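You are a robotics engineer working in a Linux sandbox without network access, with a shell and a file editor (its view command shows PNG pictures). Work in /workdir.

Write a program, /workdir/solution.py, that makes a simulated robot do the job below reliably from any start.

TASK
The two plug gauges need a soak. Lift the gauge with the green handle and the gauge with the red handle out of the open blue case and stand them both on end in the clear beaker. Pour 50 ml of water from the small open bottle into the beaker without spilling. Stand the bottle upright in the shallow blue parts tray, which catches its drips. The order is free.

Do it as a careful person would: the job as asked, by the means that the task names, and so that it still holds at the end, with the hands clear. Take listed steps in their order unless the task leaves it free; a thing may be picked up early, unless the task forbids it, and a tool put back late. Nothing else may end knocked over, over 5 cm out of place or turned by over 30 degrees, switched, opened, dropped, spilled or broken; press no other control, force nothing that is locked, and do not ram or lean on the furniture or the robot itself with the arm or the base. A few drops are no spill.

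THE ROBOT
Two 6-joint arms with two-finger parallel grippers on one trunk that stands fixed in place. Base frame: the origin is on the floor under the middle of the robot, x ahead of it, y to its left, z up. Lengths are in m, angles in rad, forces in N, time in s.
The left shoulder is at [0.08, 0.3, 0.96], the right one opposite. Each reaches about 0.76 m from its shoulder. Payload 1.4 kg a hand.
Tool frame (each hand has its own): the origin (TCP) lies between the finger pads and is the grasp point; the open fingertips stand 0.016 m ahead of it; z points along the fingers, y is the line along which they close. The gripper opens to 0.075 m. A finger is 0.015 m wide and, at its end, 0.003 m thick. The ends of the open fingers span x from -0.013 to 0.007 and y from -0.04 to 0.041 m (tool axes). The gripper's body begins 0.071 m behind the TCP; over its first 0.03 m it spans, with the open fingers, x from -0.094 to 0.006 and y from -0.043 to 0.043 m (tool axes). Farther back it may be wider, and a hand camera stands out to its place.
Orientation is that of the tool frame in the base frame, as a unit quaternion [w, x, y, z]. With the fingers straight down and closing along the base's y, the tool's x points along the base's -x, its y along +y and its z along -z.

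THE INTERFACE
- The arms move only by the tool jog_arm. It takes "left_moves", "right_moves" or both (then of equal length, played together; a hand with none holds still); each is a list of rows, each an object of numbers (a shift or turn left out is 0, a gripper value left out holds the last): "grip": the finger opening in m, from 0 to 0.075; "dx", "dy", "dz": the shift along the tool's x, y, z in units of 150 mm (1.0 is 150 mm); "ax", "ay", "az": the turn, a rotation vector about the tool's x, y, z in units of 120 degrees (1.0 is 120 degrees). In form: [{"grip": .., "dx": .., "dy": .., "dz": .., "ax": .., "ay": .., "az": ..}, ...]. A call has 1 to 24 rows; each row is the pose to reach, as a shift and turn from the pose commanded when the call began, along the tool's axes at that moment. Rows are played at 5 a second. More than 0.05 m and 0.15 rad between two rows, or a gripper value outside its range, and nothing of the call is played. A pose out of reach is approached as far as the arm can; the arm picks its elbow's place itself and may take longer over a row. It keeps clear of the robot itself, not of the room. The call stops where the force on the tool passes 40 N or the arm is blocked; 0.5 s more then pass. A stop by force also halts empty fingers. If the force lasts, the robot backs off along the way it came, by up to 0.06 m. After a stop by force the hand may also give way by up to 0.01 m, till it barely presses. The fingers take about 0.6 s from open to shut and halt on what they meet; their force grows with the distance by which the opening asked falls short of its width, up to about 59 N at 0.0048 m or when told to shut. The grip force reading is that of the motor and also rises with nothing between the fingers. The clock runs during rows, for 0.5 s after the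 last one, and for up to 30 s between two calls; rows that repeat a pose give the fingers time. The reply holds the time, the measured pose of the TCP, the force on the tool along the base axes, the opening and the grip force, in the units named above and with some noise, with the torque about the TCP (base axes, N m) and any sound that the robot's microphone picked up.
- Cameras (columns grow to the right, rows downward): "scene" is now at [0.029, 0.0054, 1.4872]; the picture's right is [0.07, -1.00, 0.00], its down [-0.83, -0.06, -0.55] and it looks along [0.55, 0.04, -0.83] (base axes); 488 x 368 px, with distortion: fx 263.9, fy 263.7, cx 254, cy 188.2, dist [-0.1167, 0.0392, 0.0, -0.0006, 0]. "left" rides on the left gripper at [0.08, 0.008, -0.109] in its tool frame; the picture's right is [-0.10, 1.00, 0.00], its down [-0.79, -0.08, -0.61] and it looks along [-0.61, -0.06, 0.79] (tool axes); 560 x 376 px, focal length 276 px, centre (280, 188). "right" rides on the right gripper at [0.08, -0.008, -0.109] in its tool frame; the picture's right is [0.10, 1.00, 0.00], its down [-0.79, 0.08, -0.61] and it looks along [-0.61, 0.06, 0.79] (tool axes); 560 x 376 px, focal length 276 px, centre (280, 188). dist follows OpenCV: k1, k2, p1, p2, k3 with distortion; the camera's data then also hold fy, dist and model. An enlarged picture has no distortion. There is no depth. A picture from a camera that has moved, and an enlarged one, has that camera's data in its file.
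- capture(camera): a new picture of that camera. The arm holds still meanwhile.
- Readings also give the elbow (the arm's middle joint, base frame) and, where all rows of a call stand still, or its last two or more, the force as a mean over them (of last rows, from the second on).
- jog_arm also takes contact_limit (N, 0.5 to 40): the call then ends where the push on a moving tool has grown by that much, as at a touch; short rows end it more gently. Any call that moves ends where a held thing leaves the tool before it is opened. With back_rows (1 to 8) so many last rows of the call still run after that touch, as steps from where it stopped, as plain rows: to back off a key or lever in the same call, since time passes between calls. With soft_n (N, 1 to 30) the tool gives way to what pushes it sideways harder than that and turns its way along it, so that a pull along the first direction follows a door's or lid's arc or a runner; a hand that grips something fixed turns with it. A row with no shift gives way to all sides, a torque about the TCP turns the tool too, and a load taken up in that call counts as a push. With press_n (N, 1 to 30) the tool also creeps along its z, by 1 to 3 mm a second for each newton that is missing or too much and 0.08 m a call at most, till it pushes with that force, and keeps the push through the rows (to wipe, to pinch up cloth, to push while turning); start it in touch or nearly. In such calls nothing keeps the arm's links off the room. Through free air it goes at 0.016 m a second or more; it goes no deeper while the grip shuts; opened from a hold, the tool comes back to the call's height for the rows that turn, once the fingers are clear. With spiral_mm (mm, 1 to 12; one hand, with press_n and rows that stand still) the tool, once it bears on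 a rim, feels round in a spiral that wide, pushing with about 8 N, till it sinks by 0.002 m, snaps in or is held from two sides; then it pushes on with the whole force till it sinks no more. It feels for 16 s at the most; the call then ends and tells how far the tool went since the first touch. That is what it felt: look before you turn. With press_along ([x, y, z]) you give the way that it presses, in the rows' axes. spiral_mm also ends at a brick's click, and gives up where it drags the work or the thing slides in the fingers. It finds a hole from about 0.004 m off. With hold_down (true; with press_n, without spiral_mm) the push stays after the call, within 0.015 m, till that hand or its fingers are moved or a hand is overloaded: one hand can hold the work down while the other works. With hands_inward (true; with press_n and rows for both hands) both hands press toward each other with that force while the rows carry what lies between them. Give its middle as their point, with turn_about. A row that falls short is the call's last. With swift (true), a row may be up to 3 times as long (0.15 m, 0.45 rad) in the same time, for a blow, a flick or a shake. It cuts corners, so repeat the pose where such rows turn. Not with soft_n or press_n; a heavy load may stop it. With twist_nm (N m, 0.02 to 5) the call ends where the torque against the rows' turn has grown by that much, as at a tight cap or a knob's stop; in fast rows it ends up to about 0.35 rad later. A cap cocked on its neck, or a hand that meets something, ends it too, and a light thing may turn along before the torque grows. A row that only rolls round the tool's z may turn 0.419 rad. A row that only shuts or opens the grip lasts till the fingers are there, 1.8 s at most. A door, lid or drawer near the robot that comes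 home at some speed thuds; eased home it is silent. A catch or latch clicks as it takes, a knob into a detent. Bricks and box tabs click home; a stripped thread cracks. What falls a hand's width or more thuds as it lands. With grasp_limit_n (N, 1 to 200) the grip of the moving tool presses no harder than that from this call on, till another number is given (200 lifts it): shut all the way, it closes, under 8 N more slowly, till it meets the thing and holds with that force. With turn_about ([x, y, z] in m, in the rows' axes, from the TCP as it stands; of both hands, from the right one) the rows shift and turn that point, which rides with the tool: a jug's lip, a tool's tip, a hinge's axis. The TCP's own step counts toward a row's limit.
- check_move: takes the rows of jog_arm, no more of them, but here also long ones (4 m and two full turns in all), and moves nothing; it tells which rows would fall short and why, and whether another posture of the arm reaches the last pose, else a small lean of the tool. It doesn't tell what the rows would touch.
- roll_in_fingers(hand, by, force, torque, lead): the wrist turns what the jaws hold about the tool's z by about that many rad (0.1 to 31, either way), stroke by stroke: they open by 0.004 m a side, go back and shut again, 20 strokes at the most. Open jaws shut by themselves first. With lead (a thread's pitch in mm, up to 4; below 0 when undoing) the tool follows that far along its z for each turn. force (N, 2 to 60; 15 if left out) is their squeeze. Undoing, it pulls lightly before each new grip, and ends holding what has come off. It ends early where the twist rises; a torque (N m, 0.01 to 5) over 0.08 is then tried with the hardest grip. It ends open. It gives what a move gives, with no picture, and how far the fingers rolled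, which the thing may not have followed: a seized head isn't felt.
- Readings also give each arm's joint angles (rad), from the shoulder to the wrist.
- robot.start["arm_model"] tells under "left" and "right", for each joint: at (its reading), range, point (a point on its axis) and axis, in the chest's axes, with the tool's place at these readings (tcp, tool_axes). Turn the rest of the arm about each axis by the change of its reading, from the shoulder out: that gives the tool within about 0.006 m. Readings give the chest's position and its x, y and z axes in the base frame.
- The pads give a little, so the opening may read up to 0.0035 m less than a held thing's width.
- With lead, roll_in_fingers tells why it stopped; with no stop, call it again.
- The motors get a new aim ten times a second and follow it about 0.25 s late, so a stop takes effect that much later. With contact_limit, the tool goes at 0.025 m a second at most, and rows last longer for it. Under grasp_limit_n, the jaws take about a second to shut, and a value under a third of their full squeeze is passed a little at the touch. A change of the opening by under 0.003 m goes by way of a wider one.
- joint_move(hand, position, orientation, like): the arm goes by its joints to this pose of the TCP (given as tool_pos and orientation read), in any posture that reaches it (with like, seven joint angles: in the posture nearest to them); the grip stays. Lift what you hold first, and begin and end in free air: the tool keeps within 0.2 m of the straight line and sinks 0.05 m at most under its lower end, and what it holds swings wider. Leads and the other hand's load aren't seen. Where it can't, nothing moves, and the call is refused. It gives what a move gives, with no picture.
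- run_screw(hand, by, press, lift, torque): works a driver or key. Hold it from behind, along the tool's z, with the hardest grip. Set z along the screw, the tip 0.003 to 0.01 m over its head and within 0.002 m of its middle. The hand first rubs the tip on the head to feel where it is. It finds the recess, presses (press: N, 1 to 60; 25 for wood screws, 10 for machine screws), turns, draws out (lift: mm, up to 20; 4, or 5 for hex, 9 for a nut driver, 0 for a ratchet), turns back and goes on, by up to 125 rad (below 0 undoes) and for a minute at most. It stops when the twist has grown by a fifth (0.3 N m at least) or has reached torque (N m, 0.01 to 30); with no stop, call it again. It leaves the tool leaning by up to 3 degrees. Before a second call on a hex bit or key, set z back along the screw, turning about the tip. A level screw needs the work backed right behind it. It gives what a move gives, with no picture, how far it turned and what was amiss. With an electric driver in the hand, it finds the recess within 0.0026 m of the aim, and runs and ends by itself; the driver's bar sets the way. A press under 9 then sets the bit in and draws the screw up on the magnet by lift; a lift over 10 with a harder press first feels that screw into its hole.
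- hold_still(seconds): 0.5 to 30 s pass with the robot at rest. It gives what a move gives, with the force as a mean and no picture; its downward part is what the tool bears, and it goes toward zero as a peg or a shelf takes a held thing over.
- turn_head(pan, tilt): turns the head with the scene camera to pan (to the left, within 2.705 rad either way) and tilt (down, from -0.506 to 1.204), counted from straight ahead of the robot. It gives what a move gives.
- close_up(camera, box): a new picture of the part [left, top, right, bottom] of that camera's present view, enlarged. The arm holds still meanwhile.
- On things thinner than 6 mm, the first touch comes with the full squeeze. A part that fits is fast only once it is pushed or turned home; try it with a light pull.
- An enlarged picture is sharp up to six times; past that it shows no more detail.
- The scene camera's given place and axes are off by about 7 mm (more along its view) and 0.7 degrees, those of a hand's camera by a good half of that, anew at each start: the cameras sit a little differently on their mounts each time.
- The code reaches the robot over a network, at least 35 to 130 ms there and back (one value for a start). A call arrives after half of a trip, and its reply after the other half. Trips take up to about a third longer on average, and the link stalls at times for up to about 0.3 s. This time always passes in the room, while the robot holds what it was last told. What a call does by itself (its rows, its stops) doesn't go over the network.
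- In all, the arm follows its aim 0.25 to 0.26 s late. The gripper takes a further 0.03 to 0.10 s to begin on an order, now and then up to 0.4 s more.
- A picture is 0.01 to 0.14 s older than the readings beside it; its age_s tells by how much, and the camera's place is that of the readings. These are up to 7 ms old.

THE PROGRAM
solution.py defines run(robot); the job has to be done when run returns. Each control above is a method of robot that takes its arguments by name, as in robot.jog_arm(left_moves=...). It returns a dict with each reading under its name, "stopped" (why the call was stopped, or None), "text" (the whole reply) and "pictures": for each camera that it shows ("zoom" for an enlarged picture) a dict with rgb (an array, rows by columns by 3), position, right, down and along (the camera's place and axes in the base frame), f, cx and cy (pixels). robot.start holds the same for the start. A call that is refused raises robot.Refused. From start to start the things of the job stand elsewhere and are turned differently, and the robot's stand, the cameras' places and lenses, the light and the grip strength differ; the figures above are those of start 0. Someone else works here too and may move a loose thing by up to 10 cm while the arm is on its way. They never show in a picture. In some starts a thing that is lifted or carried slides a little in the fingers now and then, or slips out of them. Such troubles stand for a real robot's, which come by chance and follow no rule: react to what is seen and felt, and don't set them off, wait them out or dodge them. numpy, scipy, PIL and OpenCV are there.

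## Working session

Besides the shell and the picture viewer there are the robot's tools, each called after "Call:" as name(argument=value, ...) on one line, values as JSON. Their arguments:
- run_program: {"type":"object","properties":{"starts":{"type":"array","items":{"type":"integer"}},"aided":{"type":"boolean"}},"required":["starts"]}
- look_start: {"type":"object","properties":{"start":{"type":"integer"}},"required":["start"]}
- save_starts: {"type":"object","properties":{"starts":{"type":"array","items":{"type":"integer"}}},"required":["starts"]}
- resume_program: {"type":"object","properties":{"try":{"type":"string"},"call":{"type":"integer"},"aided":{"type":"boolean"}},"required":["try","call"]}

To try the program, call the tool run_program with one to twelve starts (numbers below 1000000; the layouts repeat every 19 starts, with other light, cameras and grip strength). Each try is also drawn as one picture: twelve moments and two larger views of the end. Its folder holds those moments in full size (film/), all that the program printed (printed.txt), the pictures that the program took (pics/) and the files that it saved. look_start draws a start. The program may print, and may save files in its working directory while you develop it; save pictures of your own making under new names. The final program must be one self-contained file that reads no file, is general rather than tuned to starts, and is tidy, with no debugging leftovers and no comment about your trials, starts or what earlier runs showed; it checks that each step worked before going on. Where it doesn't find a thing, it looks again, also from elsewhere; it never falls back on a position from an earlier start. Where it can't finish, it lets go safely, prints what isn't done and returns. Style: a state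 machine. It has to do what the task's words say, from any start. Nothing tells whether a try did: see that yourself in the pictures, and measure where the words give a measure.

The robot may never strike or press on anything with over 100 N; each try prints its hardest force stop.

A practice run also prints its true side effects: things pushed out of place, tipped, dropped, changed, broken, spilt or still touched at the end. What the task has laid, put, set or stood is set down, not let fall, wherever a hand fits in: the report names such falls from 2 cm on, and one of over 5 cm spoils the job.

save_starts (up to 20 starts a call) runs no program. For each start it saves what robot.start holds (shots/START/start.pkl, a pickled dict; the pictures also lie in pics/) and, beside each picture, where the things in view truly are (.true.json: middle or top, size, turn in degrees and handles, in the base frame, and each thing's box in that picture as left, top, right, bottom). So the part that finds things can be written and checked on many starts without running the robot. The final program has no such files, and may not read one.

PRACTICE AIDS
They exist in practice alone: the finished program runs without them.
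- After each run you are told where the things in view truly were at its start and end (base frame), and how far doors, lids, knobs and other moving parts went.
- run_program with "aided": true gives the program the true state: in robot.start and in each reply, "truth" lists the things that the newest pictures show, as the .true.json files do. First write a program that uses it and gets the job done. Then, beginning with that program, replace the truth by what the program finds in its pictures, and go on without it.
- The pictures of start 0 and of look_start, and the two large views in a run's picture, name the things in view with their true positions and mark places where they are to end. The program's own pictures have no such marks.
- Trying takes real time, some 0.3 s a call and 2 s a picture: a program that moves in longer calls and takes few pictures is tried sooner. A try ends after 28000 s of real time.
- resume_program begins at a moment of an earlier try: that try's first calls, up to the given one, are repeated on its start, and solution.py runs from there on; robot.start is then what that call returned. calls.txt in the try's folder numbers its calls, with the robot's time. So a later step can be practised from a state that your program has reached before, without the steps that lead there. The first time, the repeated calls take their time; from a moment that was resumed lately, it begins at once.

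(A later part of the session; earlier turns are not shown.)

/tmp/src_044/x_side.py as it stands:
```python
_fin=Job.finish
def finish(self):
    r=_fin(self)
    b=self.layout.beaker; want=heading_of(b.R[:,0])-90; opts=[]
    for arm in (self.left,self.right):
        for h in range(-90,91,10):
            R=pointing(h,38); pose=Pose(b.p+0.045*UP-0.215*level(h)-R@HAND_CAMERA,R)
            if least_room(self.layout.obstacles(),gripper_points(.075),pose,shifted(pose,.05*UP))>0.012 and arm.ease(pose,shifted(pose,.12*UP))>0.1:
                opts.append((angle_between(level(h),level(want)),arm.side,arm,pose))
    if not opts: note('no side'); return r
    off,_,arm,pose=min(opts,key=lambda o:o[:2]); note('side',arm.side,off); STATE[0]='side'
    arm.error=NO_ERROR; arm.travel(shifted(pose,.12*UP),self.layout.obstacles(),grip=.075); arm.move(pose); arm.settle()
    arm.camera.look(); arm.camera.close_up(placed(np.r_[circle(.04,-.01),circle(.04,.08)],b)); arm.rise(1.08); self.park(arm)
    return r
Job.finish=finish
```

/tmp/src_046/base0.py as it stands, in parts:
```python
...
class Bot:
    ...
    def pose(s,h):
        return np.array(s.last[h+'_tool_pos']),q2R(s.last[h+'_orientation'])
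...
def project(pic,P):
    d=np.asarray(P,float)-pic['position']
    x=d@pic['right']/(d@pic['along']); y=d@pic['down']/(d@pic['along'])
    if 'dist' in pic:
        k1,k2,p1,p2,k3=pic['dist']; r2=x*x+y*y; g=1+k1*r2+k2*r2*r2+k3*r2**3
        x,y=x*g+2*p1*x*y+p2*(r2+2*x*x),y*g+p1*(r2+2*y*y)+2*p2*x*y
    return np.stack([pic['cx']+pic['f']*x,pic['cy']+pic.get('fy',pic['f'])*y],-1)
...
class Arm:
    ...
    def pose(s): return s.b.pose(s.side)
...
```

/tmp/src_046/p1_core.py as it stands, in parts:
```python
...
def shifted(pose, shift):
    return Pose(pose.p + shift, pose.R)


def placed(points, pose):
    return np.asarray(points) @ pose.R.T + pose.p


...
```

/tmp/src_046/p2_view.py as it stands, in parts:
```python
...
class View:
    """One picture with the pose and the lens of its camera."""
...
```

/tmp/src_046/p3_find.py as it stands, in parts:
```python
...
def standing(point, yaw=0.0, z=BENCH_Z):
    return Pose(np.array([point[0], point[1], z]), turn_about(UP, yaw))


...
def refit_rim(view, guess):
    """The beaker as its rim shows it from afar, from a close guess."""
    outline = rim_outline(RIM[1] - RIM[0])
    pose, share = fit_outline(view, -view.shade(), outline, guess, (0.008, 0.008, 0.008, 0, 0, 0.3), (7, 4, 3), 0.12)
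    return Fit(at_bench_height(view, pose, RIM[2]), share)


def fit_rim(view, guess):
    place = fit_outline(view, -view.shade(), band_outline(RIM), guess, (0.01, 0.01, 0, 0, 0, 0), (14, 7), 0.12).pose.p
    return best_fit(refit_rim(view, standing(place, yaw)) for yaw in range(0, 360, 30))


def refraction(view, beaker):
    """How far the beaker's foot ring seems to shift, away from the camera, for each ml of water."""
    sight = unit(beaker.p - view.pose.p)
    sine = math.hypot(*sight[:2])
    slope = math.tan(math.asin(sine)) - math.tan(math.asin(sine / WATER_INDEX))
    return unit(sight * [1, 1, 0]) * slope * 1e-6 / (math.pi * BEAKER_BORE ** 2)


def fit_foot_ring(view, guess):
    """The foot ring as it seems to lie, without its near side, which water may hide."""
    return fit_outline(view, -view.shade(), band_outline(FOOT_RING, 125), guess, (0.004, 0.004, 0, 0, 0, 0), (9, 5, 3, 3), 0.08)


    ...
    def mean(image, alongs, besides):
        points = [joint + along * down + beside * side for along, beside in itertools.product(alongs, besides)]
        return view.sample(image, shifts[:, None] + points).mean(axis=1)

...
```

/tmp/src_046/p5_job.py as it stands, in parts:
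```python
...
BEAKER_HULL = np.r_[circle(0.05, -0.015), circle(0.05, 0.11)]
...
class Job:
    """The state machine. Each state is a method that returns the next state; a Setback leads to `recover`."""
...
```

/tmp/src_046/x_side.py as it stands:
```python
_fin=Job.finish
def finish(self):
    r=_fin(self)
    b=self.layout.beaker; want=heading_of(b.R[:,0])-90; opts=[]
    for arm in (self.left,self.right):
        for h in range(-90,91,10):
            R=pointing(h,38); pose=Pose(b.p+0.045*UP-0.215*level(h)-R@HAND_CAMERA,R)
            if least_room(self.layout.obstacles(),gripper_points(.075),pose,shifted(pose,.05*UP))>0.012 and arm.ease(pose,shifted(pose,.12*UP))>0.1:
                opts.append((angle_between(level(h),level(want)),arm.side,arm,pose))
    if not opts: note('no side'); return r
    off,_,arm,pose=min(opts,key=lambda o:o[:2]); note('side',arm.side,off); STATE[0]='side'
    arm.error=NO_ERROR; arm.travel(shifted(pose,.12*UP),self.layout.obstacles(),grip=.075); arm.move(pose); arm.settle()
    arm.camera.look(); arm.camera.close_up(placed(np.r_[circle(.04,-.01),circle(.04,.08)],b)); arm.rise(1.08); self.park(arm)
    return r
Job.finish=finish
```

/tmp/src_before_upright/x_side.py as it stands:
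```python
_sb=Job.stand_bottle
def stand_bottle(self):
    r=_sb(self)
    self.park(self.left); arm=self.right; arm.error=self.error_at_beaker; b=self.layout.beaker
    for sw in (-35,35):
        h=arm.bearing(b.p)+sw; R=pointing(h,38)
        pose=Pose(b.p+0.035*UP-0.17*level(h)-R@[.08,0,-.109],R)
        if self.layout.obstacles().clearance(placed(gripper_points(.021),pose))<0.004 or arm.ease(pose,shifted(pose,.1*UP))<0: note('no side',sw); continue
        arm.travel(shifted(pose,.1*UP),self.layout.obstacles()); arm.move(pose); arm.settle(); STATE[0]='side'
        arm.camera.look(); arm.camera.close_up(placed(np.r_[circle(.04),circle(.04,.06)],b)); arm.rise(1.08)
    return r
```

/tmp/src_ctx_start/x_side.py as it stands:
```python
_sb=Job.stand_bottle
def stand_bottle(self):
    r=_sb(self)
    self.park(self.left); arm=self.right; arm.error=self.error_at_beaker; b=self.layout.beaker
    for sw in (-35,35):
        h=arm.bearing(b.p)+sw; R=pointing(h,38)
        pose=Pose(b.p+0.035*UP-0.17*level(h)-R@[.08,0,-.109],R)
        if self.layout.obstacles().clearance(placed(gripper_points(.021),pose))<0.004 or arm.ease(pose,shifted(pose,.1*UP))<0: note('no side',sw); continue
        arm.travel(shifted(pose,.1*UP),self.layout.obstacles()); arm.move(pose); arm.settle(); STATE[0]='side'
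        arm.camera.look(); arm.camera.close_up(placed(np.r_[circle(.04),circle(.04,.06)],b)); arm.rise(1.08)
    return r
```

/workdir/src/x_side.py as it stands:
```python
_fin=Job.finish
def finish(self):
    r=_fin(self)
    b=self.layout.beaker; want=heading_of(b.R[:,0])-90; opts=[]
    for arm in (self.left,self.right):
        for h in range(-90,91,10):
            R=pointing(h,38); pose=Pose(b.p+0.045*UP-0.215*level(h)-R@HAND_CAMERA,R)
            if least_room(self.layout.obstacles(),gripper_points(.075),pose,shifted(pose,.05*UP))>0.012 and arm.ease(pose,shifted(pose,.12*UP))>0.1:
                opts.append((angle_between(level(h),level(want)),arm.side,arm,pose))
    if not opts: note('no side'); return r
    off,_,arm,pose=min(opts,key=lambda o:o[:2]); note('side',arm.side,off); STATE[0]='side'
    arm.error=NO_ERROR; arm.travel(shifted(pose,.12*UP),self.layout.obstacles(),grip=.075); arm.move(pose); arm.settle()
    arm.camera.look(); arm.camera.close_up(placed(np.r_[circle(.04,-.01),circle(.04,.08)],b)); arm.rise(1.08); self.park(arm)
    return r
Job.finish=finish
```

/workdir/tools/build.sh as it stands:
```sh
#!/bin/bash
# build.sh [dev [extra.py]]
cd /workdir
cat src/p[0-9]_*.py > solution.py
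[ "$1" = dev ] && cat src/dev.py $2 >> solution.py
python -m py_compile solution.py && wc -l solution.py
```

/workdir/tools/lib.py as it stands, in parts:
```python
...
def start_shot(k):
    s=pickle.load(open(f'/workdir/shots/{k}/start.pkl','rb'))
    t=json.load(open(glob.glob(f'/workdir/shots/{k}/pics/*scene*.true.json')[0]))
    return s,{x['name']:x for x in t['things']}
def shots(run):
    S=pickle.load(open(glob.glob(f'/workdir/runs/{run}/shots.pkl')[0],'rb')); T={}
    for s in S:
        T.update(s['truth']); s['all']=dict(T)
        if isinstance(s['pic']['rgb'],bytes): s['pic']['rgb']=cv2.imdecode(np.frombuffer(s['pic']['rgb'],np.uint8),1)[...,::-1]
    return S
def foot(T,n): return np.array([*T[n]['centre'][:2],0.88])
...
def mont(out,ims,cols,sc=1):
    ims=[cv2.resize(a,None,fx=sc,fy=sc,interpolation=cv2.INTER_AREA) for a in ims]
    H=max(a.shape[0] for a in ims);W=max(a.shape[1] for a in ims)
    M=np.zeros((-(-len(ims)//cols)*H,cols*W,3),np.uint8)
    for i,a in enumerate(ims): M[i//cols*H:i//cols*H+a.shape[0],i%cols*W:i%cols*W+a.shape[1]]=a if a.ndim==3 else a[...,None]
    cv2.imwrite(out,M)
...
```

View /workdir/view/a.png

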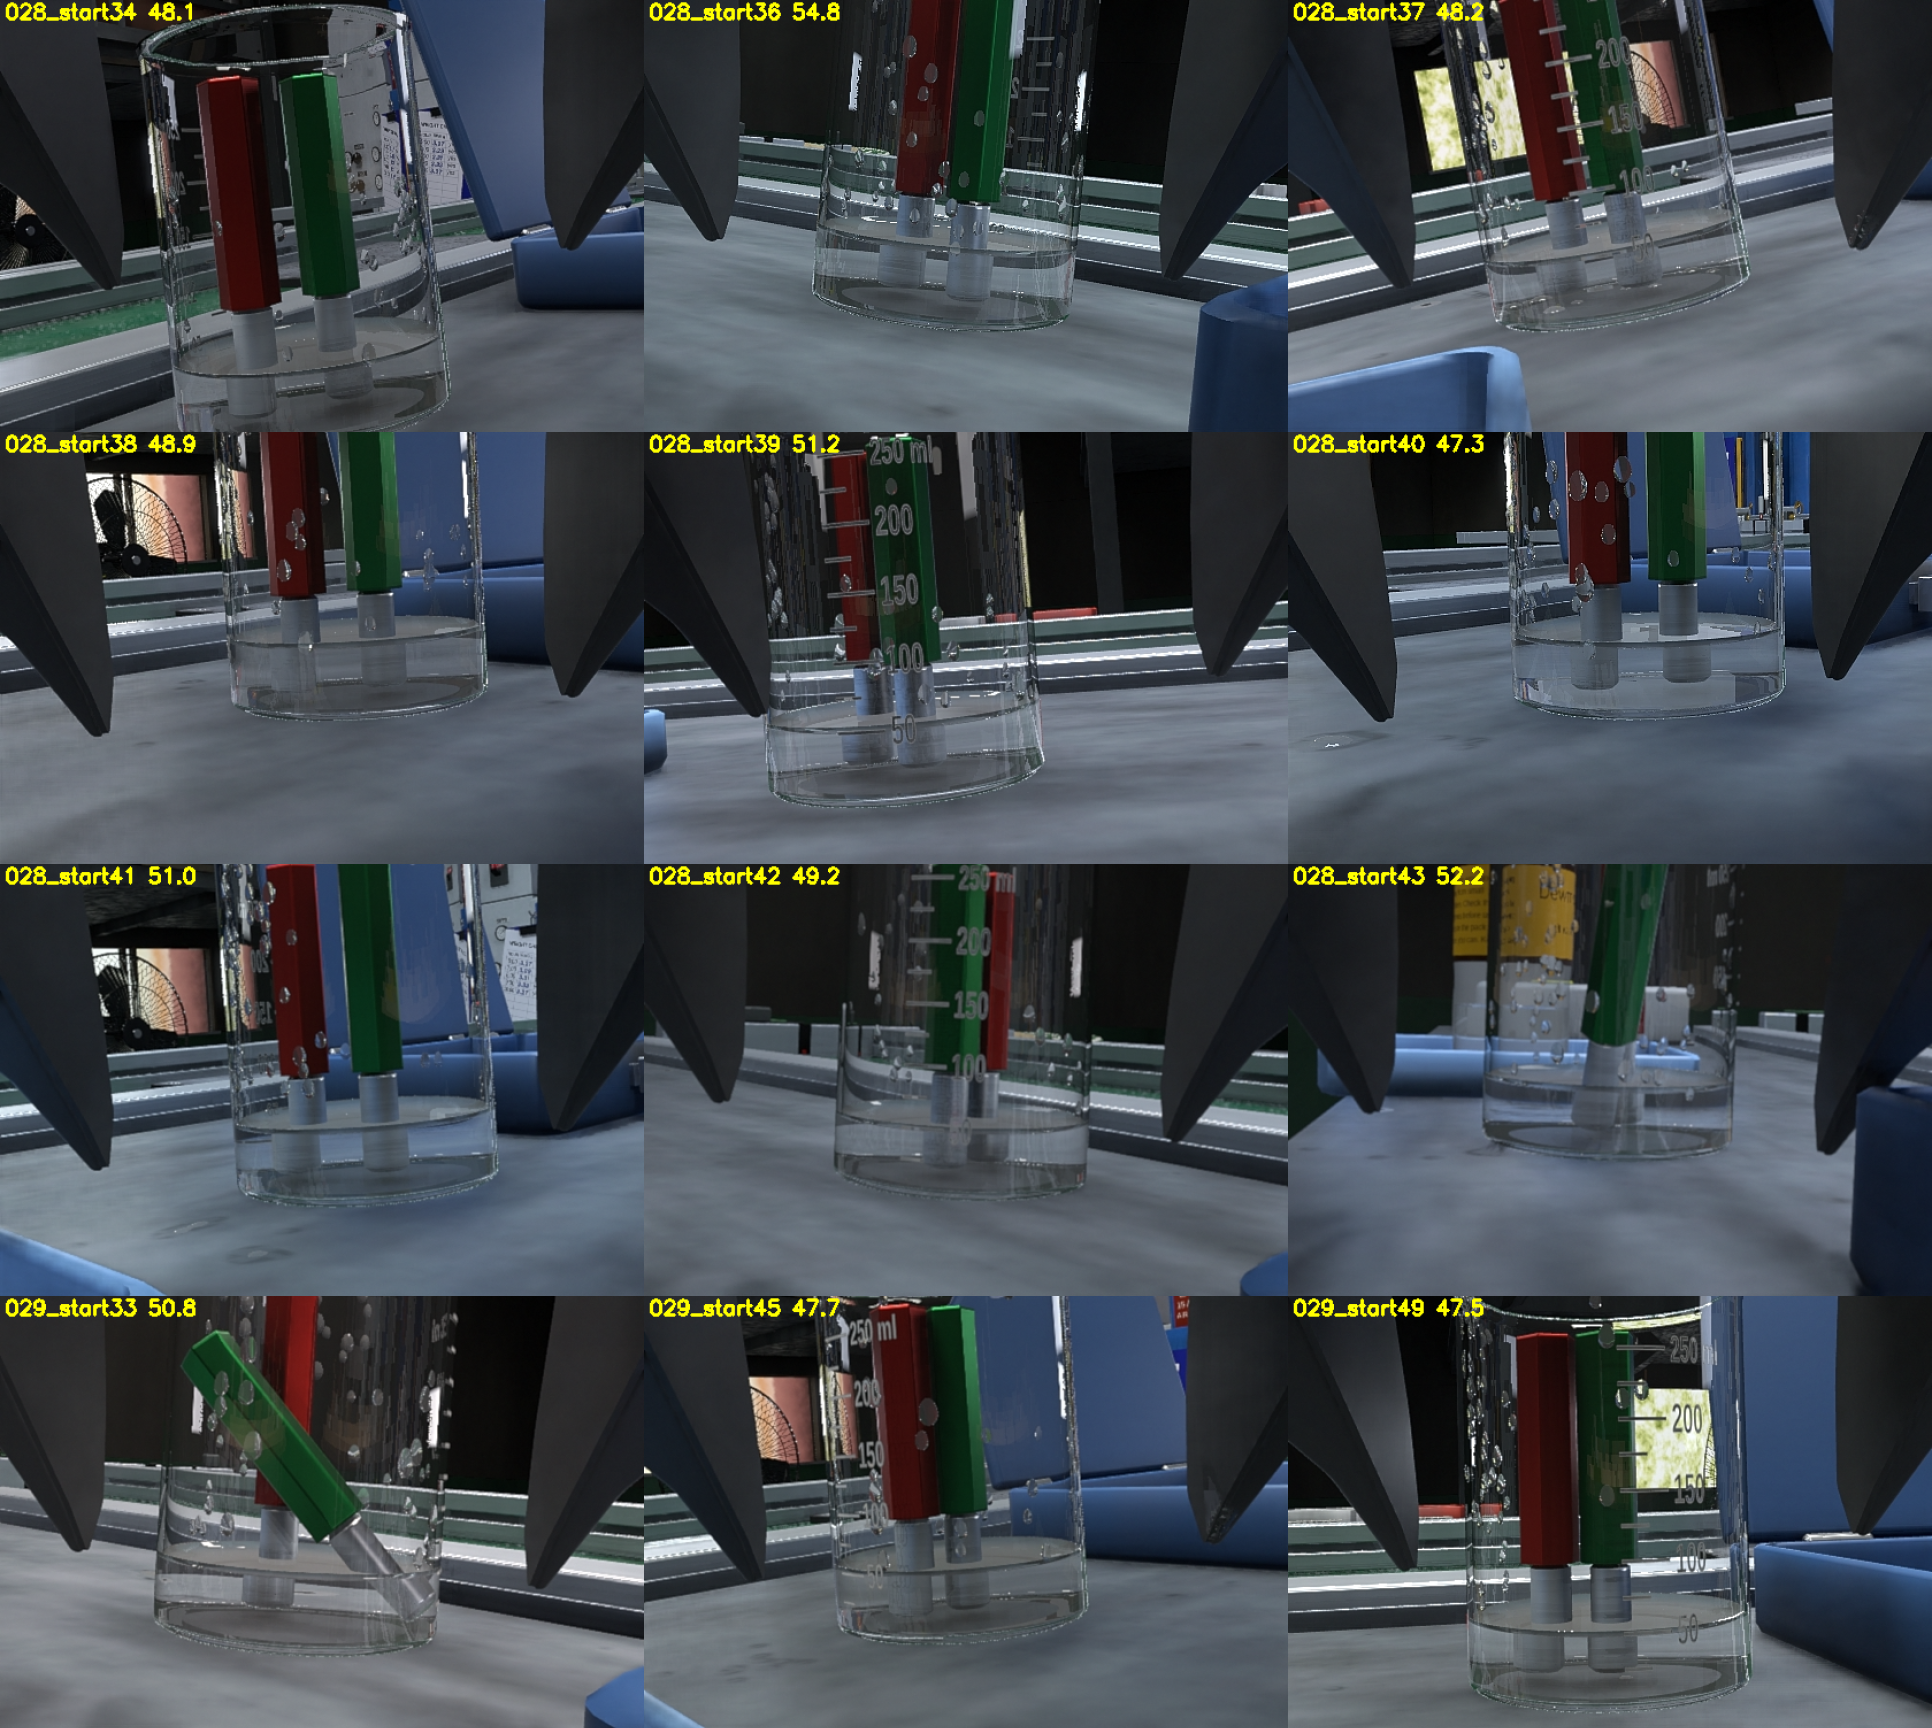

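```bash
cd /workdir; for s in 132 122; do echo $s; sed -n '150,180p' runs/046_start$s/calls.txt | tr '\n' ';'; echo; done
cat src/x_side.py > src/x_level.py; cat >> src/x_level.py <<'E'
def DEV(j): j.ml=50
Job.get_ready=lambda self:self.survey
Job.choose=lambda self:self.finish
E
tools/build.sh dev src/x_level.py
```

```text
132
150 154.0 s jog_arm;151 155.6 s jog_arm;152 157.0 s jog_arm;153 162.3 s jog_arm;154 162.4 s capture;155 163.3 s close_up;156 163.9 s close_up;157 164.1 s close_up;158 164.2 s capture;159 164.3 s close_up;160 164.5 s close_up;161 171.3 s jog_arm;162 171.4 s capture;163 173.1 s jog_arm;164 173.2 s capture;165 174.3 s jog_arm;166 175.1 s jog_arm;167 175.2 s capture;168 176.2 s jog_arm;169 177.2 s jog_arm;170 178.2 s jog_arm;171 179.3 s jog_arm;172 180.3 s jog_arm;173 181.3 s jog_arm;174 182.3 s jog_arm;175 183.3 s jog_arm;176 184.3 s jog_arm;177 185.3 s jog_arm;178 186.3 s jog_arm;179 187.9 s jog_arm;180 189.3 s jog_arm;
122
150 146.3 s jog_arm;151 146.3 s close_up;152 149.8 s jog_arm;153 150.6 s jog_arm;154 150.6 s capture;155 150.8 s capture;156 152.5 s jog_arm;157 152.5 s capture;158 152.7 s capture;159 153.9 s jog_arm;160 154.9 s jog_arm;161 155.9 s jog_arm;162 156.8 s jog_arm;163 157.8 s jog_arm;164 158.8 s jog_arm;165 159.7 s jog_arm;166 160.7 s jog_arm;167 160.7 s capture;168 161.8 s jog_arm;169 163.4 s jog_arm;170 164.5 s jog_arm;171 169.5 s jog_arm;172 169.6 s capture;173 170.4 s close_up;174 170.9 s close_up;175 171.0 s close_up;176 171.0 s capture;177 171.1 s close_up;178 171.2 s close_up;179 177.9 s jog_arm;180 177.9 s capture;
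2206 solution.py
```

Call:
resume_program(try="046_start132", call=153, aided=true)

```text
start 132: the program ran to its end; ended at 180 s after 13 calls; force stops 0; side effects: none; picture: runs/047_start132/film.png
truly, at the start (base frame, m): green plug gauge middle [0.541, -0.15, 0.89], turned 180.0 degrees; sample beaker middle [0.552, 0.065, 0.927], turned -107.0 degrees; red plug gauge middle [0.491, -0.15, 0.89], turned 180.0 degrees; small water bottle middle [0.575, 0.16, 0.95], turned -31.0 degrees; parts tray top [0.431, 0.211, 0.884], turned -108.0 degrees; blue parts tray middle [0.431, 0.211, 0.889], turned -108.0 degrees; water bottle cap middle [0.45, 0.45, 0.887], turned -180.0 degrees; gauge case catch middle [0.449, -0.128, 0.905], slid to 0.022 (shut 0.0, open 0.022); blue gauge case middle [0.519, -0.15, 0.894], turned -180.0 degrees; gauge case lid middle [0.606, -0.151, 0.971], turned to 105.0 degrees (shut 0.0, open 105.0); belt speed dial middle [0.545, 0.59, 0.946], turned to 0.0 degrees (shut -90.0, open 90.0)
truly, at the end (base frame, m): green plug gauge middle [0.541, -0.15, 0.89], turned 180.0 degrees; sample beaker middle [0.552, 0.065, 0.927], turned -107.0 degrees; red plug gauge middle [0.491, -0.15, 0.89], turned 180.0 degrees; small water bottle middle [0.436, 0.209, 0.954], turned -78.0 degrees; parts tray top [0.432, 0.211, 0.884], turned -108.0 degrees; water bottle cap middle [0.45, 0.45, 0.887], turned -180.0 degrees; belt emergency stop middle [0.455, 0.59, 0.961], slid to 0.0 (shut 0.0, open 0.008); blue parts tray middle [0.432, 0.211, 0.889], turned -108.0 degrees; belt speed dial middle [0.545, 0.59, 0.946], turned to 0.0 degrees (shut -90.0, open 90.0); right lane switch middle [0.545, 0.685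, 0.943], turned to 0.0 degrees (shut -45.0, open 45.0)
truly, parts that move: gauge case catch slides from 0 (shut) to 22 (open) mm: 22 at the start, 22 to 22 on the way, 22 at the end; gauge case lid turns from 0 (shut) to 105 (open) degrees: 105 at the start, 105 to 105 on the way, 105 at the end; belt speed dial turns from -90 (shut) to 90 (open) degrees: 0 at the start, 0 to 0 on the way, 0 at the end; right lane switch turns from -45 (shut) to 45 (open) degrees: 0 at the start, 0 to 0 on the way, 0 at the end; left lane switch turns from -45 (shut) to 45 (open) degrees: 0 at the start, 0 to 0 on the way, 0 at the end; belt emergency stop slides from 0 (shut) to 8 (open) mm: 0 at the start, 0 to 0 on the way, 0 at the end
50 ml are in the beaker. Not done: stand the red gauge, stand the green gauge.
```

Call:
resume_program(try="046_start122", call=171, aided=true)

```text
start 122: the program ran to its end; ended at 186 s after 12 calls; force stops 0; side effects: none; picture: runs/048_start122/film.png
truly, at the start (base frame, m): green plug gauge middle [0.541, -0.1, 0.89], turned 180.0 degrees; sample beaker middle [0.43, 0.063, 0.927], turned 146.0 degrees; red plug gauge middle [0.491, -0.1, 0.89], turned 180.0 degrees; small water bottle middle [0.537, 0.193, 0.95], turned 160.0 degrees; parts tray top [0.43, 0.24, 0.884], turned -90.0 degrees; blue parts tray middle [0.43, 0.24, 0.889], turned -90.0 degrees; water bottle cap middle [0.45, 0.5, 0.887], turned -180.0 degrees; gauge case catch middle [0.449, -0.078, 0.905], slid to 0.022 (shut 0.0, open 0.022); blue gauge case middle [0.519, -0.1, 0.894], turned -180.0 degrees; gauge case lid middle [0.606, -0.101, 0.971], turned to 105.0 degrees (shut 0.0, open 105.0); belt emergency stop middle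 [0.455, 0.64, 0.961], slid to 0.0 (shut 0.0, open 0.008); belt speed dial middle [0.545, 0.64, 0.946], turned to 0.0 degrees (shut -90.0, open 90.0)
truly, at the end (base frame, m): green plug gauge middle [0.541, -0.1, 0.89], turned 180.0 degrees; sample beaker middle [0.43, 0.063, 0.927], turned 146.0 degrees; red plug gauge middle [0.491, -0.1, 0.89], turned 180.0 degrees; small water bottle middle [0.432, 0.225, 0.954], turned 113.0 degrees; parts tray top [0.432, 0.239, 0.884], turned -90.0 degrees; water bottle cap middle [0.45, 0.5, 0.887], turned -180.0 degrees; belt emergency stop middle [0.455, 0.64, 0.961], slid to 0.0 (shut 0.0, open 0.008); blue parts tray middle [0.432, 0.239, 0.889], turned -90.0 degrees; belt speed dial middle [0.545, 0.64, 0.946], turned to 0.0 degrees (shut -90.0, open 90.0); right lane switch middle [0.545, 0.735, 0.943], turned to 0.0 degrees (shut -45.0, open 45.0)
truly, parts that move: gauge case catch slides from 0 (shut) to 22 (open) mm: 22 at the start, 22 to 22 on the way, 22 at the end; gauge case lid turns from 0 (shut) to 105 (open) degrees: 105 at the start, 105 to 105 on the way, 105 at the end; belt emergency stop slides from 0 (shut) to 8 (open) mm: 0 at the start, 0 to 0 on the way, 0 at the end; belt speed dial turns from -90 (shut) to 90 (open) degrees: 0 at the start, 0 to 0 on the way, 0 at the end; right lane switch turns from -45 (shut) to 45 (open) degrees: 0 at the start, 0 to 0 on the way, 0 at the end
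50 ml are in the beaker. Not done: stand the red gauge, stand the green gauge.
```

```bash
cd /workdir; tools/build.sh; cmp solution.py runs/046_start118/solution.py && echo "identical to the tried one"; grep -h "side" runs/04[78]*/log.txt
python - <<'E'
import sys; sys.path.insert(0,'/workdir/tools')
from lib import *
ims=[]
for run in ('047_start132','048_start122'):
    S=[s for s in shots(run) if s['tag']=='side' and s['zoom']]
    a=np.ascontiguousarray(S[-1]['pic']['rgb'][::-1,::-1,::-1]); a=cv2.resize(a[:,100:460],None,fx=2.7,fy=2.7,interpolation=cv2.INTER_CUBIC); a=cv2.convertScaleAbs(a,alpha=1.5)
    cv2.putText(a,run,(4,16),0,.6,(0,255,255),2); ims.append(a)
mont('/workdir/view/a.png',ims,2,1)
E
```

```text
2088 solution.py
identical to the tried one
[4 163s] side left 1.4655629671424
[4 171s] side left 75.01592810315294
```

View /workdir/view/a.png

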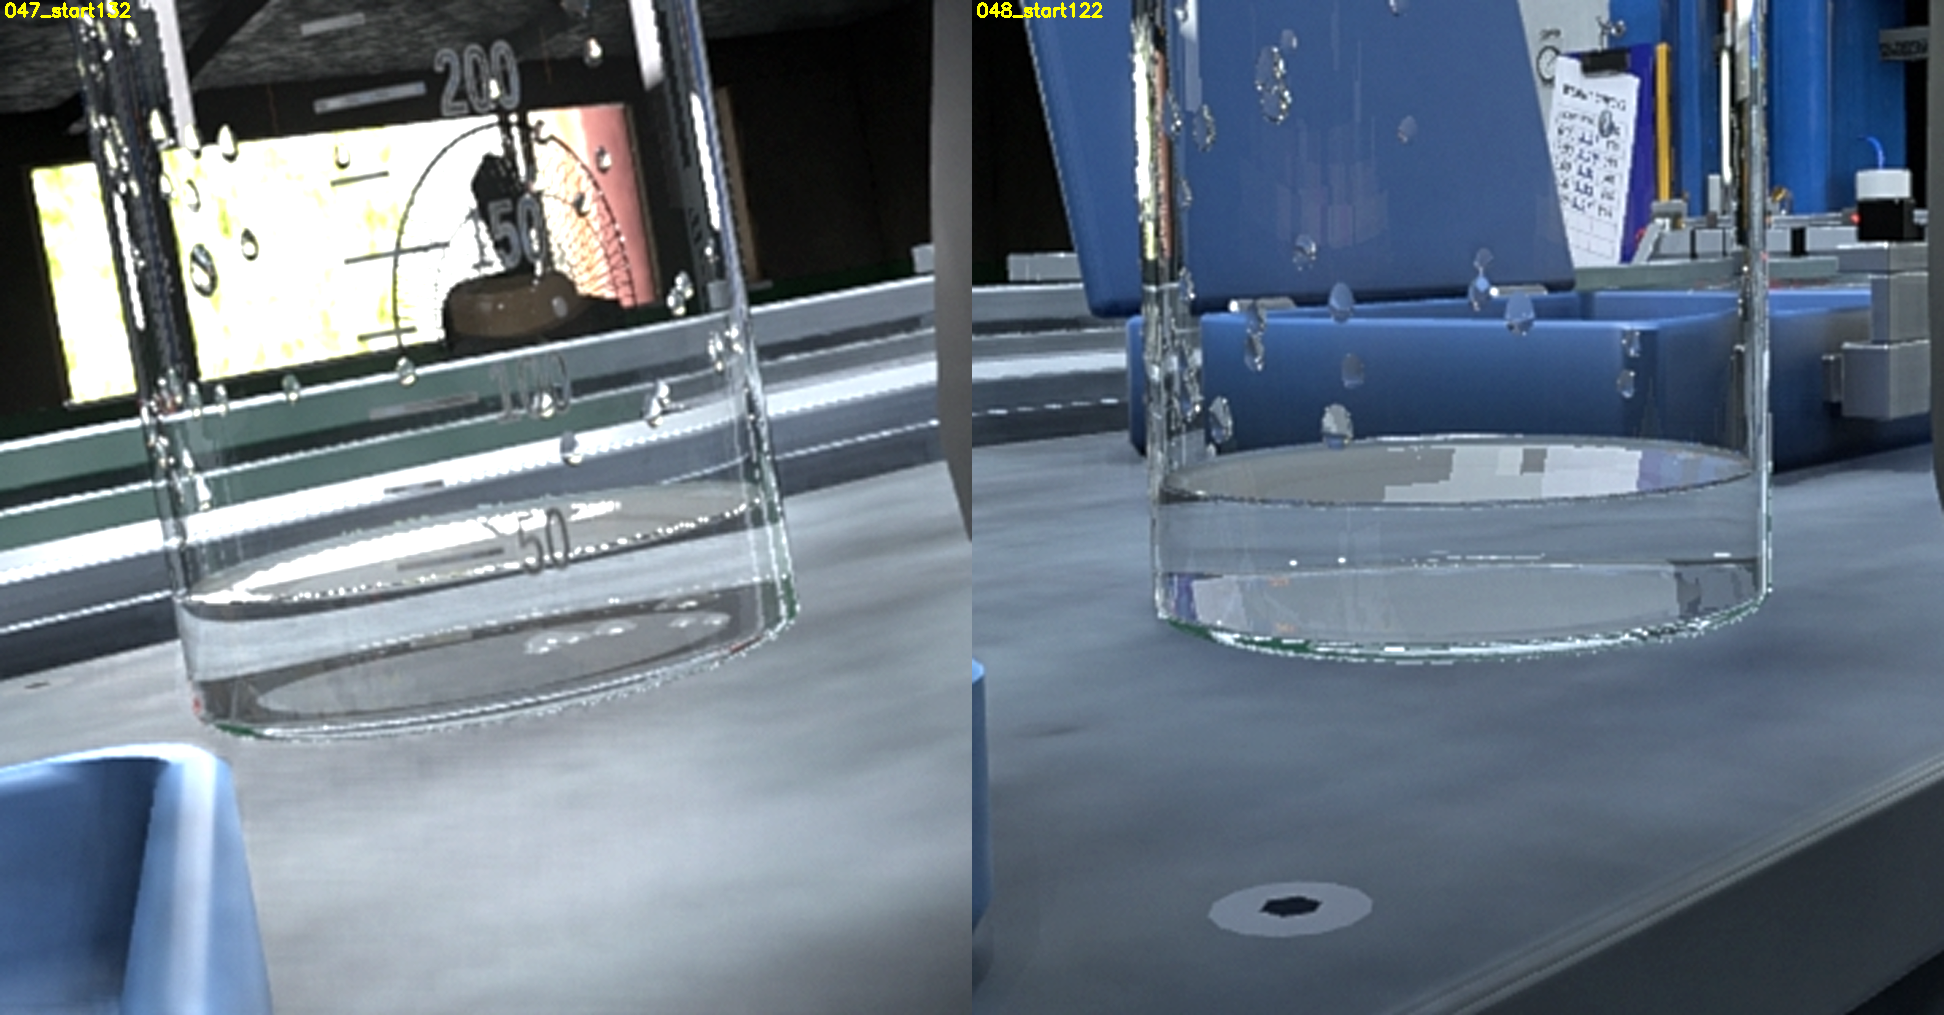

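```bash
cd /workdir; cat > /tmp/w4.py <<'E'
import sys; sys.path.insert(0,'/workdir/tools')
from lib import *
ims=[]
for run,(u,v) in (('047_start132',(272,200)),('028_start37',(290,208)),('028_start39',(208,252)),('028_start42',(258,225)),('029_start49',(325,282)),('032_start56',(280,230)),('032_start57',(280,230)),('032_start58',(280,230))):
    S=[s for s in shots(run) if s['tag']=='side' and s['zoom']]
    a=np.ascontiguousarray(S[-1]['pic']['rgb'][::-1,::-1,::-1]); a=cv2.copyMakeBorder(a,100,100,100,100,0)[v+100-85:v+100+85,u+100-48:u+100+48]
    a=cv2.resize(a,None,fx=5,fy=5,interpolation=cv2.INTER_CUBIC); a=np.clip((a.astype(float)-a.mean())*2+128,0,255).astype(np.uint8)
    cv2.putText(a,f"{run} {S[-1]['ml']:.1f}",(4,16),0,.6,(0,255,255),2); ims.append(a)
mont('/workdir/view/a.png',ims,4,1)
E
python /tmp/w4.py
```

```text
(no output)
```

View /workdir/view/a.png

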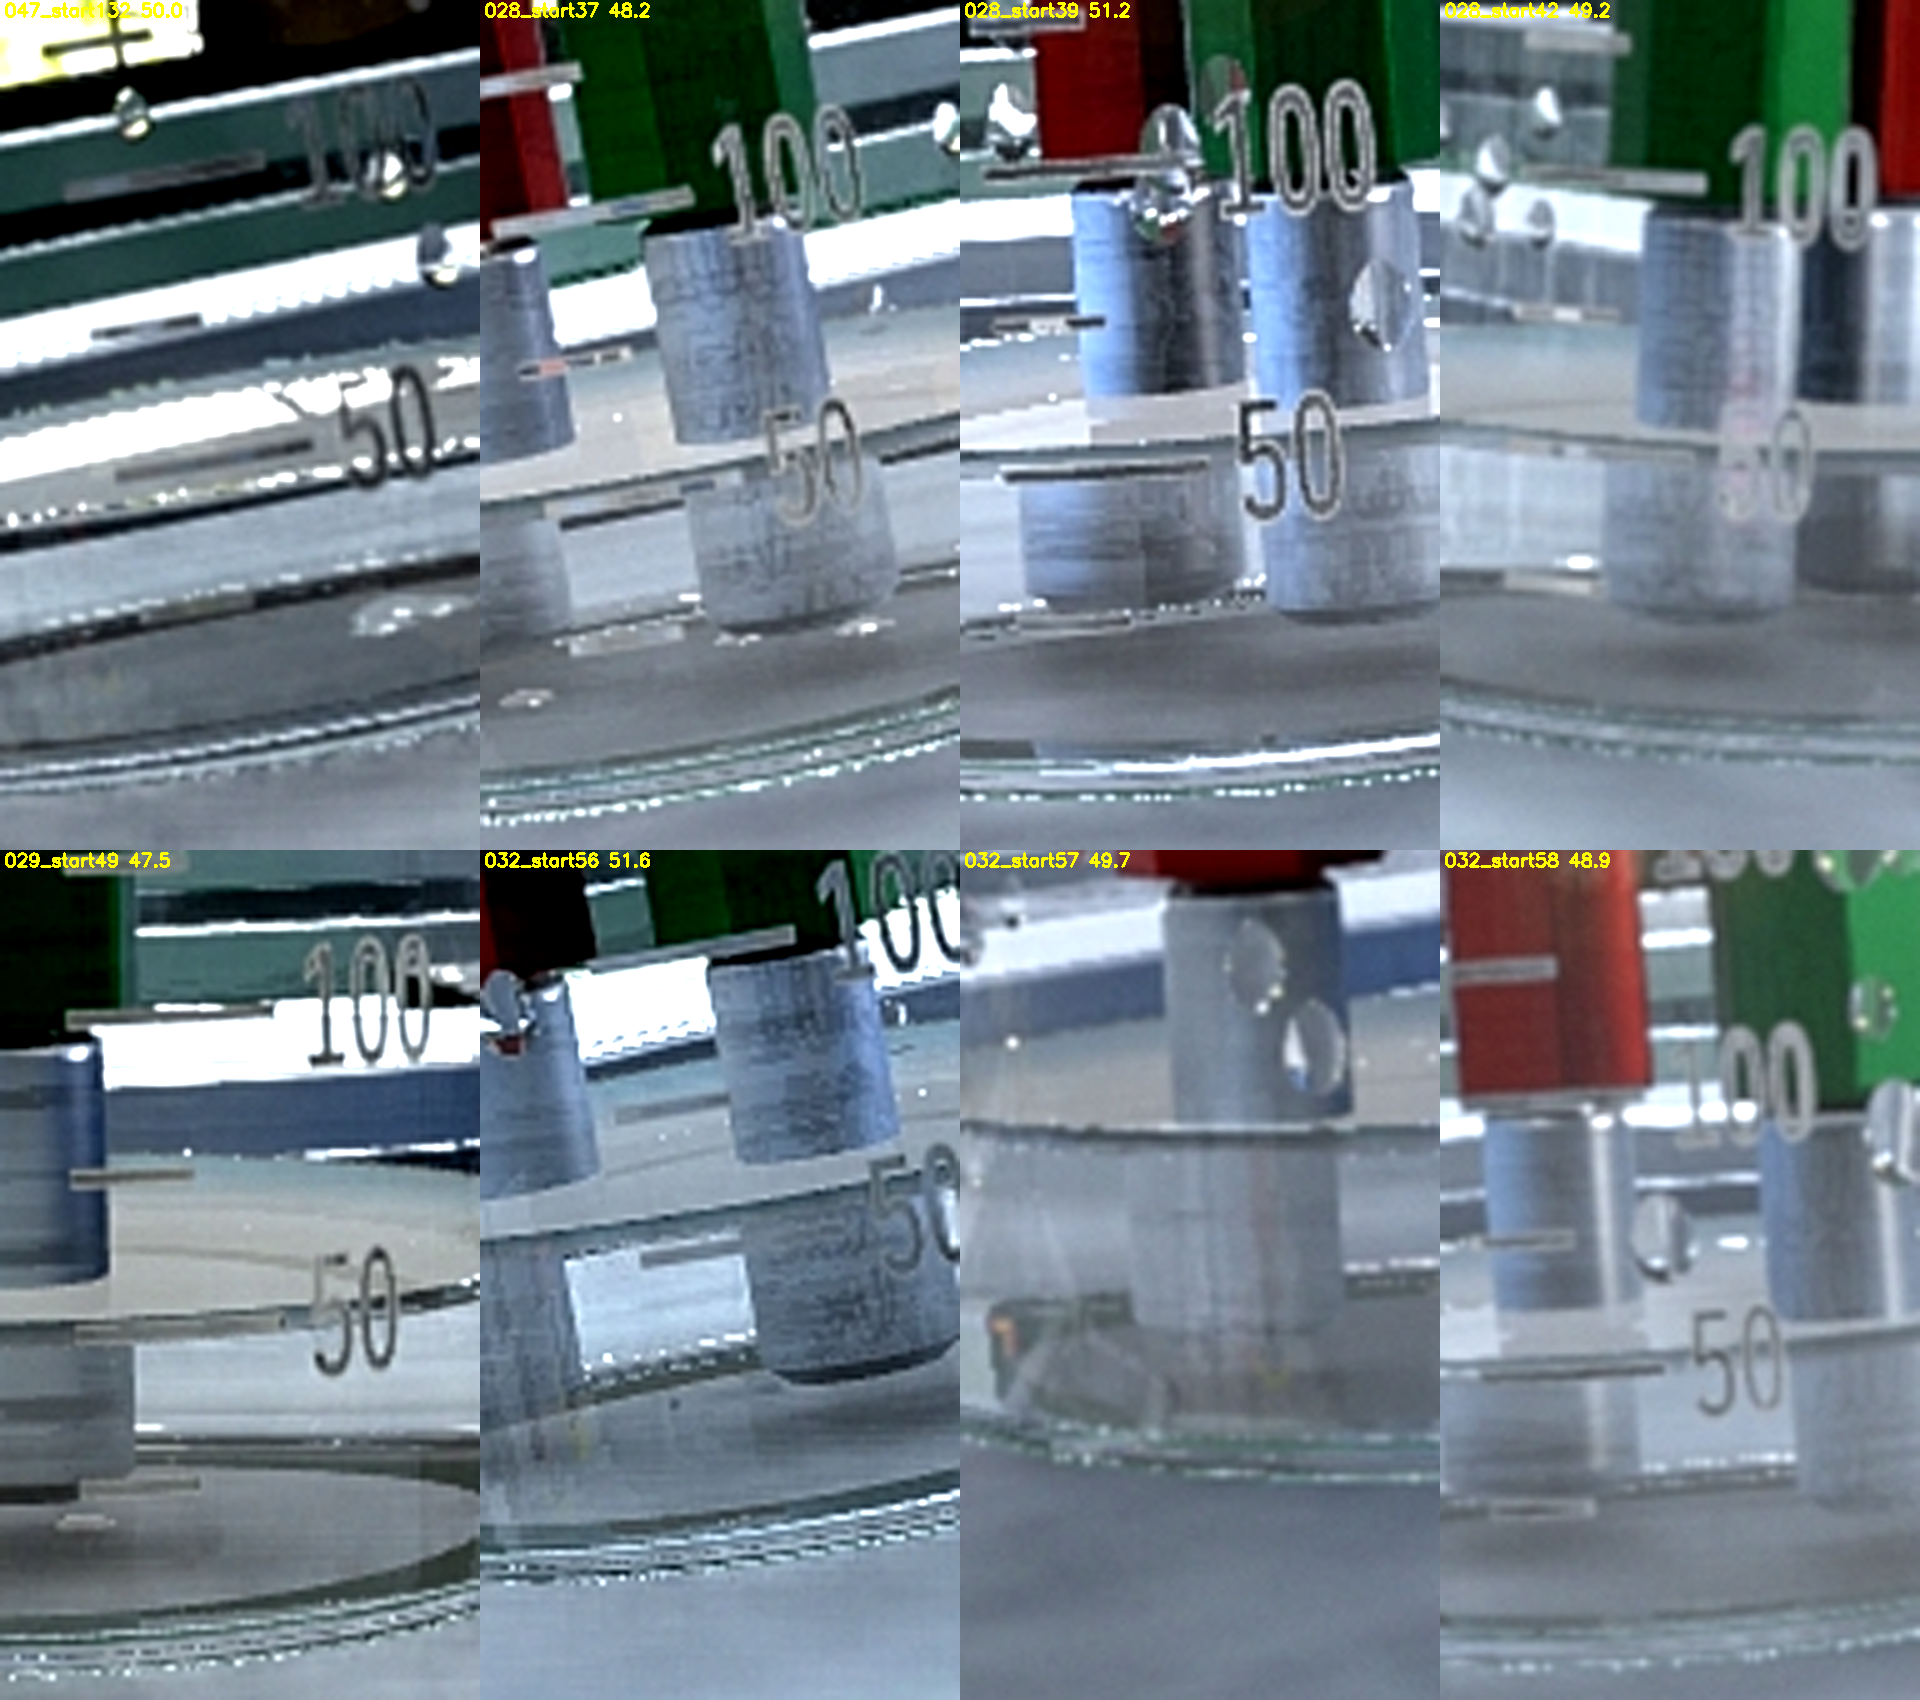

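```bash
cd /workdir; cat > /tmp/w5.py <<'E'
import sys; sys.path.insert(0,'/workdir/tools')
from lib import *
from multiprocessing import Pool
def pic(f):
    j=json.load(open(f[:-4]+'.json')); j['rgb']=cv2.imread(f)[...,::-1]; return j
def one(run):
    k=int(run.split('start')[1]); s,T=start_shot(k%19); b=standing(foot(T,'sample beaker'))
    P=sorted(glob.glob(f'/workdir/runs/{run}/pics/*_zoom.png')); out=[]; rim=None; ml=0
    P+=sorted(glob.glob(f'/workdir/runs/04[78]_start{k}/pics/*_zoom.png'))
    for f in P:
        n=int(os.path.basename(f)[:3]); other=run not in f
        if 30<n<150 and not other: continue
        v=View(pic(f))
        if v.pose.p[2]<1.4: continue
        px=v.project(placed(BEAKER_HULL,b)); c=(px.max(0)+px.min(0))/2-v.size/2; h=np.ptp(px[:,1])/v.size[1]
        if np.abs(c).max()>45 or h<0.55: continue
        if rim is None:
            b=fit_rim(v,b).pose; rim=refit_rim(v,b).pose; ring0=fit_foot_ring(v,b).pose.p-rim.p; continue
        r=refit_rim(v,rim); step=refraction(v,b); g=fit_foot_ring(v,shifted(r.pose,50*step))
        out.append(f"{'R' if other else ''}{n}:{(g.pose.p-r.pose.p-ring0)@step/(step@step):.1f}({g.share:.2f})")
    return run+' '+' '.join(out[-8:])
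if __name__=='__main__':
    for l in Pool(3).map(one,sys.argv[1:]): print(l)
E
python /tmp/w5.py $(ls runs | grep ^046); ls runs/047_start132/pics | head -30
```

```text
046_start118 190:53.3(0.88) 193:52.4(0.89) 303:57.0(0.71) 305:55.7(0.70) 403:55.8(0.71) 406:55.6(0.72) 439:60.9(0.60) 441:60.4(0.60)
046_start120 19:-0.5(0.98) 159:48.8(0.93) 161:48.9(0.93) 269:50.1(0.84) 271:50.0(0.84) 373:53.0(0.63) 375:53.5(0.65)
046_start122 195:49.4(0.84) 197:49.1(0.85) 299:57.1(0.85) 301:56.5(0.84) 395:57.4(0.83) 397:56.7(0.79) R199:49.4(0.84) R201:49.0(0.84)
046_start124 332:-3.7(0.16) 334:-17.7(0.09) 385:-5.1(0.21) 387:31.6(0.14) 423:-5.0(0.23) 425:69.8(0.36) 474:39.9(0.29) 475:29.0(0.28)
046_start125 157:50.4(0.82) 159:51.8(0.78) 181:50.5(0.79) 183:52.3(0.79) 290:53.0(0.90) 292:55.0(0.87) 389:52.7(0.80) 391:54.7(0.80)
046_start128 153:50.4(0.88) 155:50.5(0.88) 175:50.7(0.90) 177:50.2(0.90) 282:54.1(0.76) 284:54.0(0.77) 383:55.3(0.60) 385:56.1(0.60)
046_start129 186:47.3(0.95) 188:47.2(0.95) 298:49.1(0.72) 300:48.8(0.72) 376:49.2(0.73) 378:48.9(0.72) 448:49.0(0.63) 450:49.6(0.63)
046_start130 19:36.0(0.31) 171:109.0(0.20) 173:156.9(0.40) 289:156.8(0.30) 291:174.6(0.40) 400:135.7(0.34) 402:135.7(0.38)
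046_start131 19:10.4(0.26) 158:20.1(0.30) 160:7.6(0.29) 281:10.2(0.35) 283:16.3(0.33) 380:11.1(0.29) 382:25.7(0.29)
046_start132 177:45.8(0.97) 179:47.1(0.99) 304:49.2(0.80) 306:50.5(0.81) 427:47.8(0.65) 429:49.5(0.68) R181:45.8(0.97) R183:47.0(0.99)
046_start133 196:49.0(0.93) 198:49.6(0.95) 220:49.2(0.93) 222:49.5(0.97) 328:54.8(0.84) 330:54.3(0.82) 419:59.7(0.73) 421:59.3(0.74)
046_start134 274:47.3(1.00) 276:47.2(1.00) 317:47.4(1.00) 319:47.2(1.00) 384:49.9(0.82) 386:50.1(0.84) 506:50.1(0.68) 508:50.1(0.69)
180_scene.json
180_scene.png
181_zoom.json
181_zoom.png
182_zoom.json
182_zoom.png
183_zoom.json
183_zoom.png
189_left.json
189_left.png
190_zoom.json
190_zoom.png
```

```bash
cd /workdir; python - <<'E'
import glob,re,numpy as np
allv=[]
for lg in sorted(glob.glob('/workdir/runs/0[2-4]*/log.txt')):
    t=open(lg).read()
    if '== pour' not in t or lg.split('/')[-2]<'028': continue
    seg=t.split('== pour')[1].split('== ')[0]
    v=[(float(a),float(b)) for a,b in re.findall(r'ml before ([-\d.]+) tilt ([\d.]+)',seg)]
    # value at the start of each new tilt
    o=[];last=None
    for a,b in v:
        if last is None or abs(b-last)>0.25: o.append(a)
        last=b
    print(lg.split('/')[-2],[x for x in o if x>0.9][:6]); allv+=o
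allv=np.array(allv); print(np.histogram(allv,np.arange(-2,21,1))[0])
E
grep -h "spil" -r runs/*/printed.txt | head
```

```text
028_start33 [17.8, 34.5, 43.9]
028_start34 [14.4, 31.1]
028_start35 [12.2, 25.2, 42.1]
028_start36 [21.3, 38.8, 42.5]
028_start37 [16.4, 28.1, 46.1]
028_start38 [8.1, 19.5, 33.4, 47.1]
028_start39 [19.3, 35.0]
028_start40 [16.6, 31.4, 45.6]
028_start41 [17.7, 31.6, 46.0]
028_start42 [14.3, 31.6, 45.1]
028_start43 [11.6, 27.6, 44.2, 46.2]
028_start47 [6.7, 35.1]
029_start33 [21.6, 39.7, 47.2]
029_start44 [13.1, 28.9, 39.8]
029_start45 [11.9, 28.0, 43.2]
029_start46 [10.5, 26.1, 39.3]
029_start48 [20.0, 35.3, 45.0]
029_start49 [17.9, 35.4, 43.9]
029_start50 [17.5, 33.0]
029_start51 [20.2, 39.8, 42.7, 46.7]
029_start52 [8.3, 25.8, 37.1]
029_start53 [8.1, 22.5, 41.7, 44.4]
029_start54 [11.8, 25.9, 44.3, 46.3]
029_start55 [17.6, 32.3, 44.6, 45.0]
032_start44 [14.6, 30.6, 44.7]
032_start46 [18.4, 27.1]
032_start53 [17.9, 29.5, 47.1]
032_start54 [5.1, 19.0, 39.0, 46.2]
032_start56 [4.2, 21.9, 40.2, 46.9]
032_start57 [21.7, 36.8, 45.4]
032_start58 [19.7, 39.2, 44.5]
032_start59 [19.4, 33.2, 46.8]
032_start60 [1.0, 23.5, 37.3]
032_start61 [14.0, 26.1, 45.2, 44.2, 47.2]
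032_start62 [7.9, 21.9, 36.5, 43.8]
032_start64 [12.5, 27.1, 42.8, 45.7]
033_start59 []
033_start64 []
034_start59 [19.0, 34.8, 41.3]
034_start64 [7.1, 24.3, 41.5, 44.9]
040_start100 [24.0, 35.6, 45.9]
040_start102 [12.2, 27.4, 45.3]
040_start107 [16.0, 33.7, 40.2]
040_start30 [17.3, 30.5, 40.0]
043_start100 [18.1, 29.3, 41.9]
043_start30 [12.8, 27.6, 43.4, 46.5]
043_start33 [16.6, 29.8, 44.8]
043_start47 [14.2, 34.6, 47.2]
[  5  56 307   1   0   0   1   1   1   2   3   0   1   3   4   1   5   0
   4   7   2   7]
```

```bash
cd /workdir; python - <<'E'
import sys; sys.path.insert(0,'/workdir/tools')
from lib import *
S=[s for s in shots('047_start132') if s['tag']=='side']
for s in S: print(s['zoom'],{k:v for k,v in s['pic'].items() if k!='rgb'})
a=np.ascontiguousarray(S[-1]['pic']['rgb'][::-1,::-1,::-1])
S2=[s for s in shots('048_start122') if s['tag']=='side']
b=np.ascontiguousarray(S2[-1]['pic']['rgb'][::-1,::-1,::-1])
ims=[cv2.resize(cv2.convertScaleAbs(x,alpha=1.5),None,fx=8,fy=8,interpolation=cv2.INTER_CUBIC) for x in (a[170:285,160:400],b[150:255,160:400])]
mont('/workdir/view/a.png',ims,1,1)
E
```

```text
False {'position': array([0.3489, 0.1481, 0.9246]), 'right': array([0.3991, 0.9136, 0.0785]), 'down': array([-0.0218, -0.0763,  0.9969]), 'along': array([ 0.9166, -0.3996, -0.0105]), 'f': 276.2, 'cx': 280.0, 'cy': 188.0, 'age_s': 0.034}
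True {'position': array([0.349 , 0.1483, 0.9246]), 'right': array([0.3985, 0.9138, 0.0785]), 'down': array([-0.0216, -0.0763,  0.9969]), 'along': array([ 0.9169, -0.399 , -0.0107]), 'f': 726.1, 'cx': 266.9, 'cy': 223.5, 'age_s': 0.044}
```

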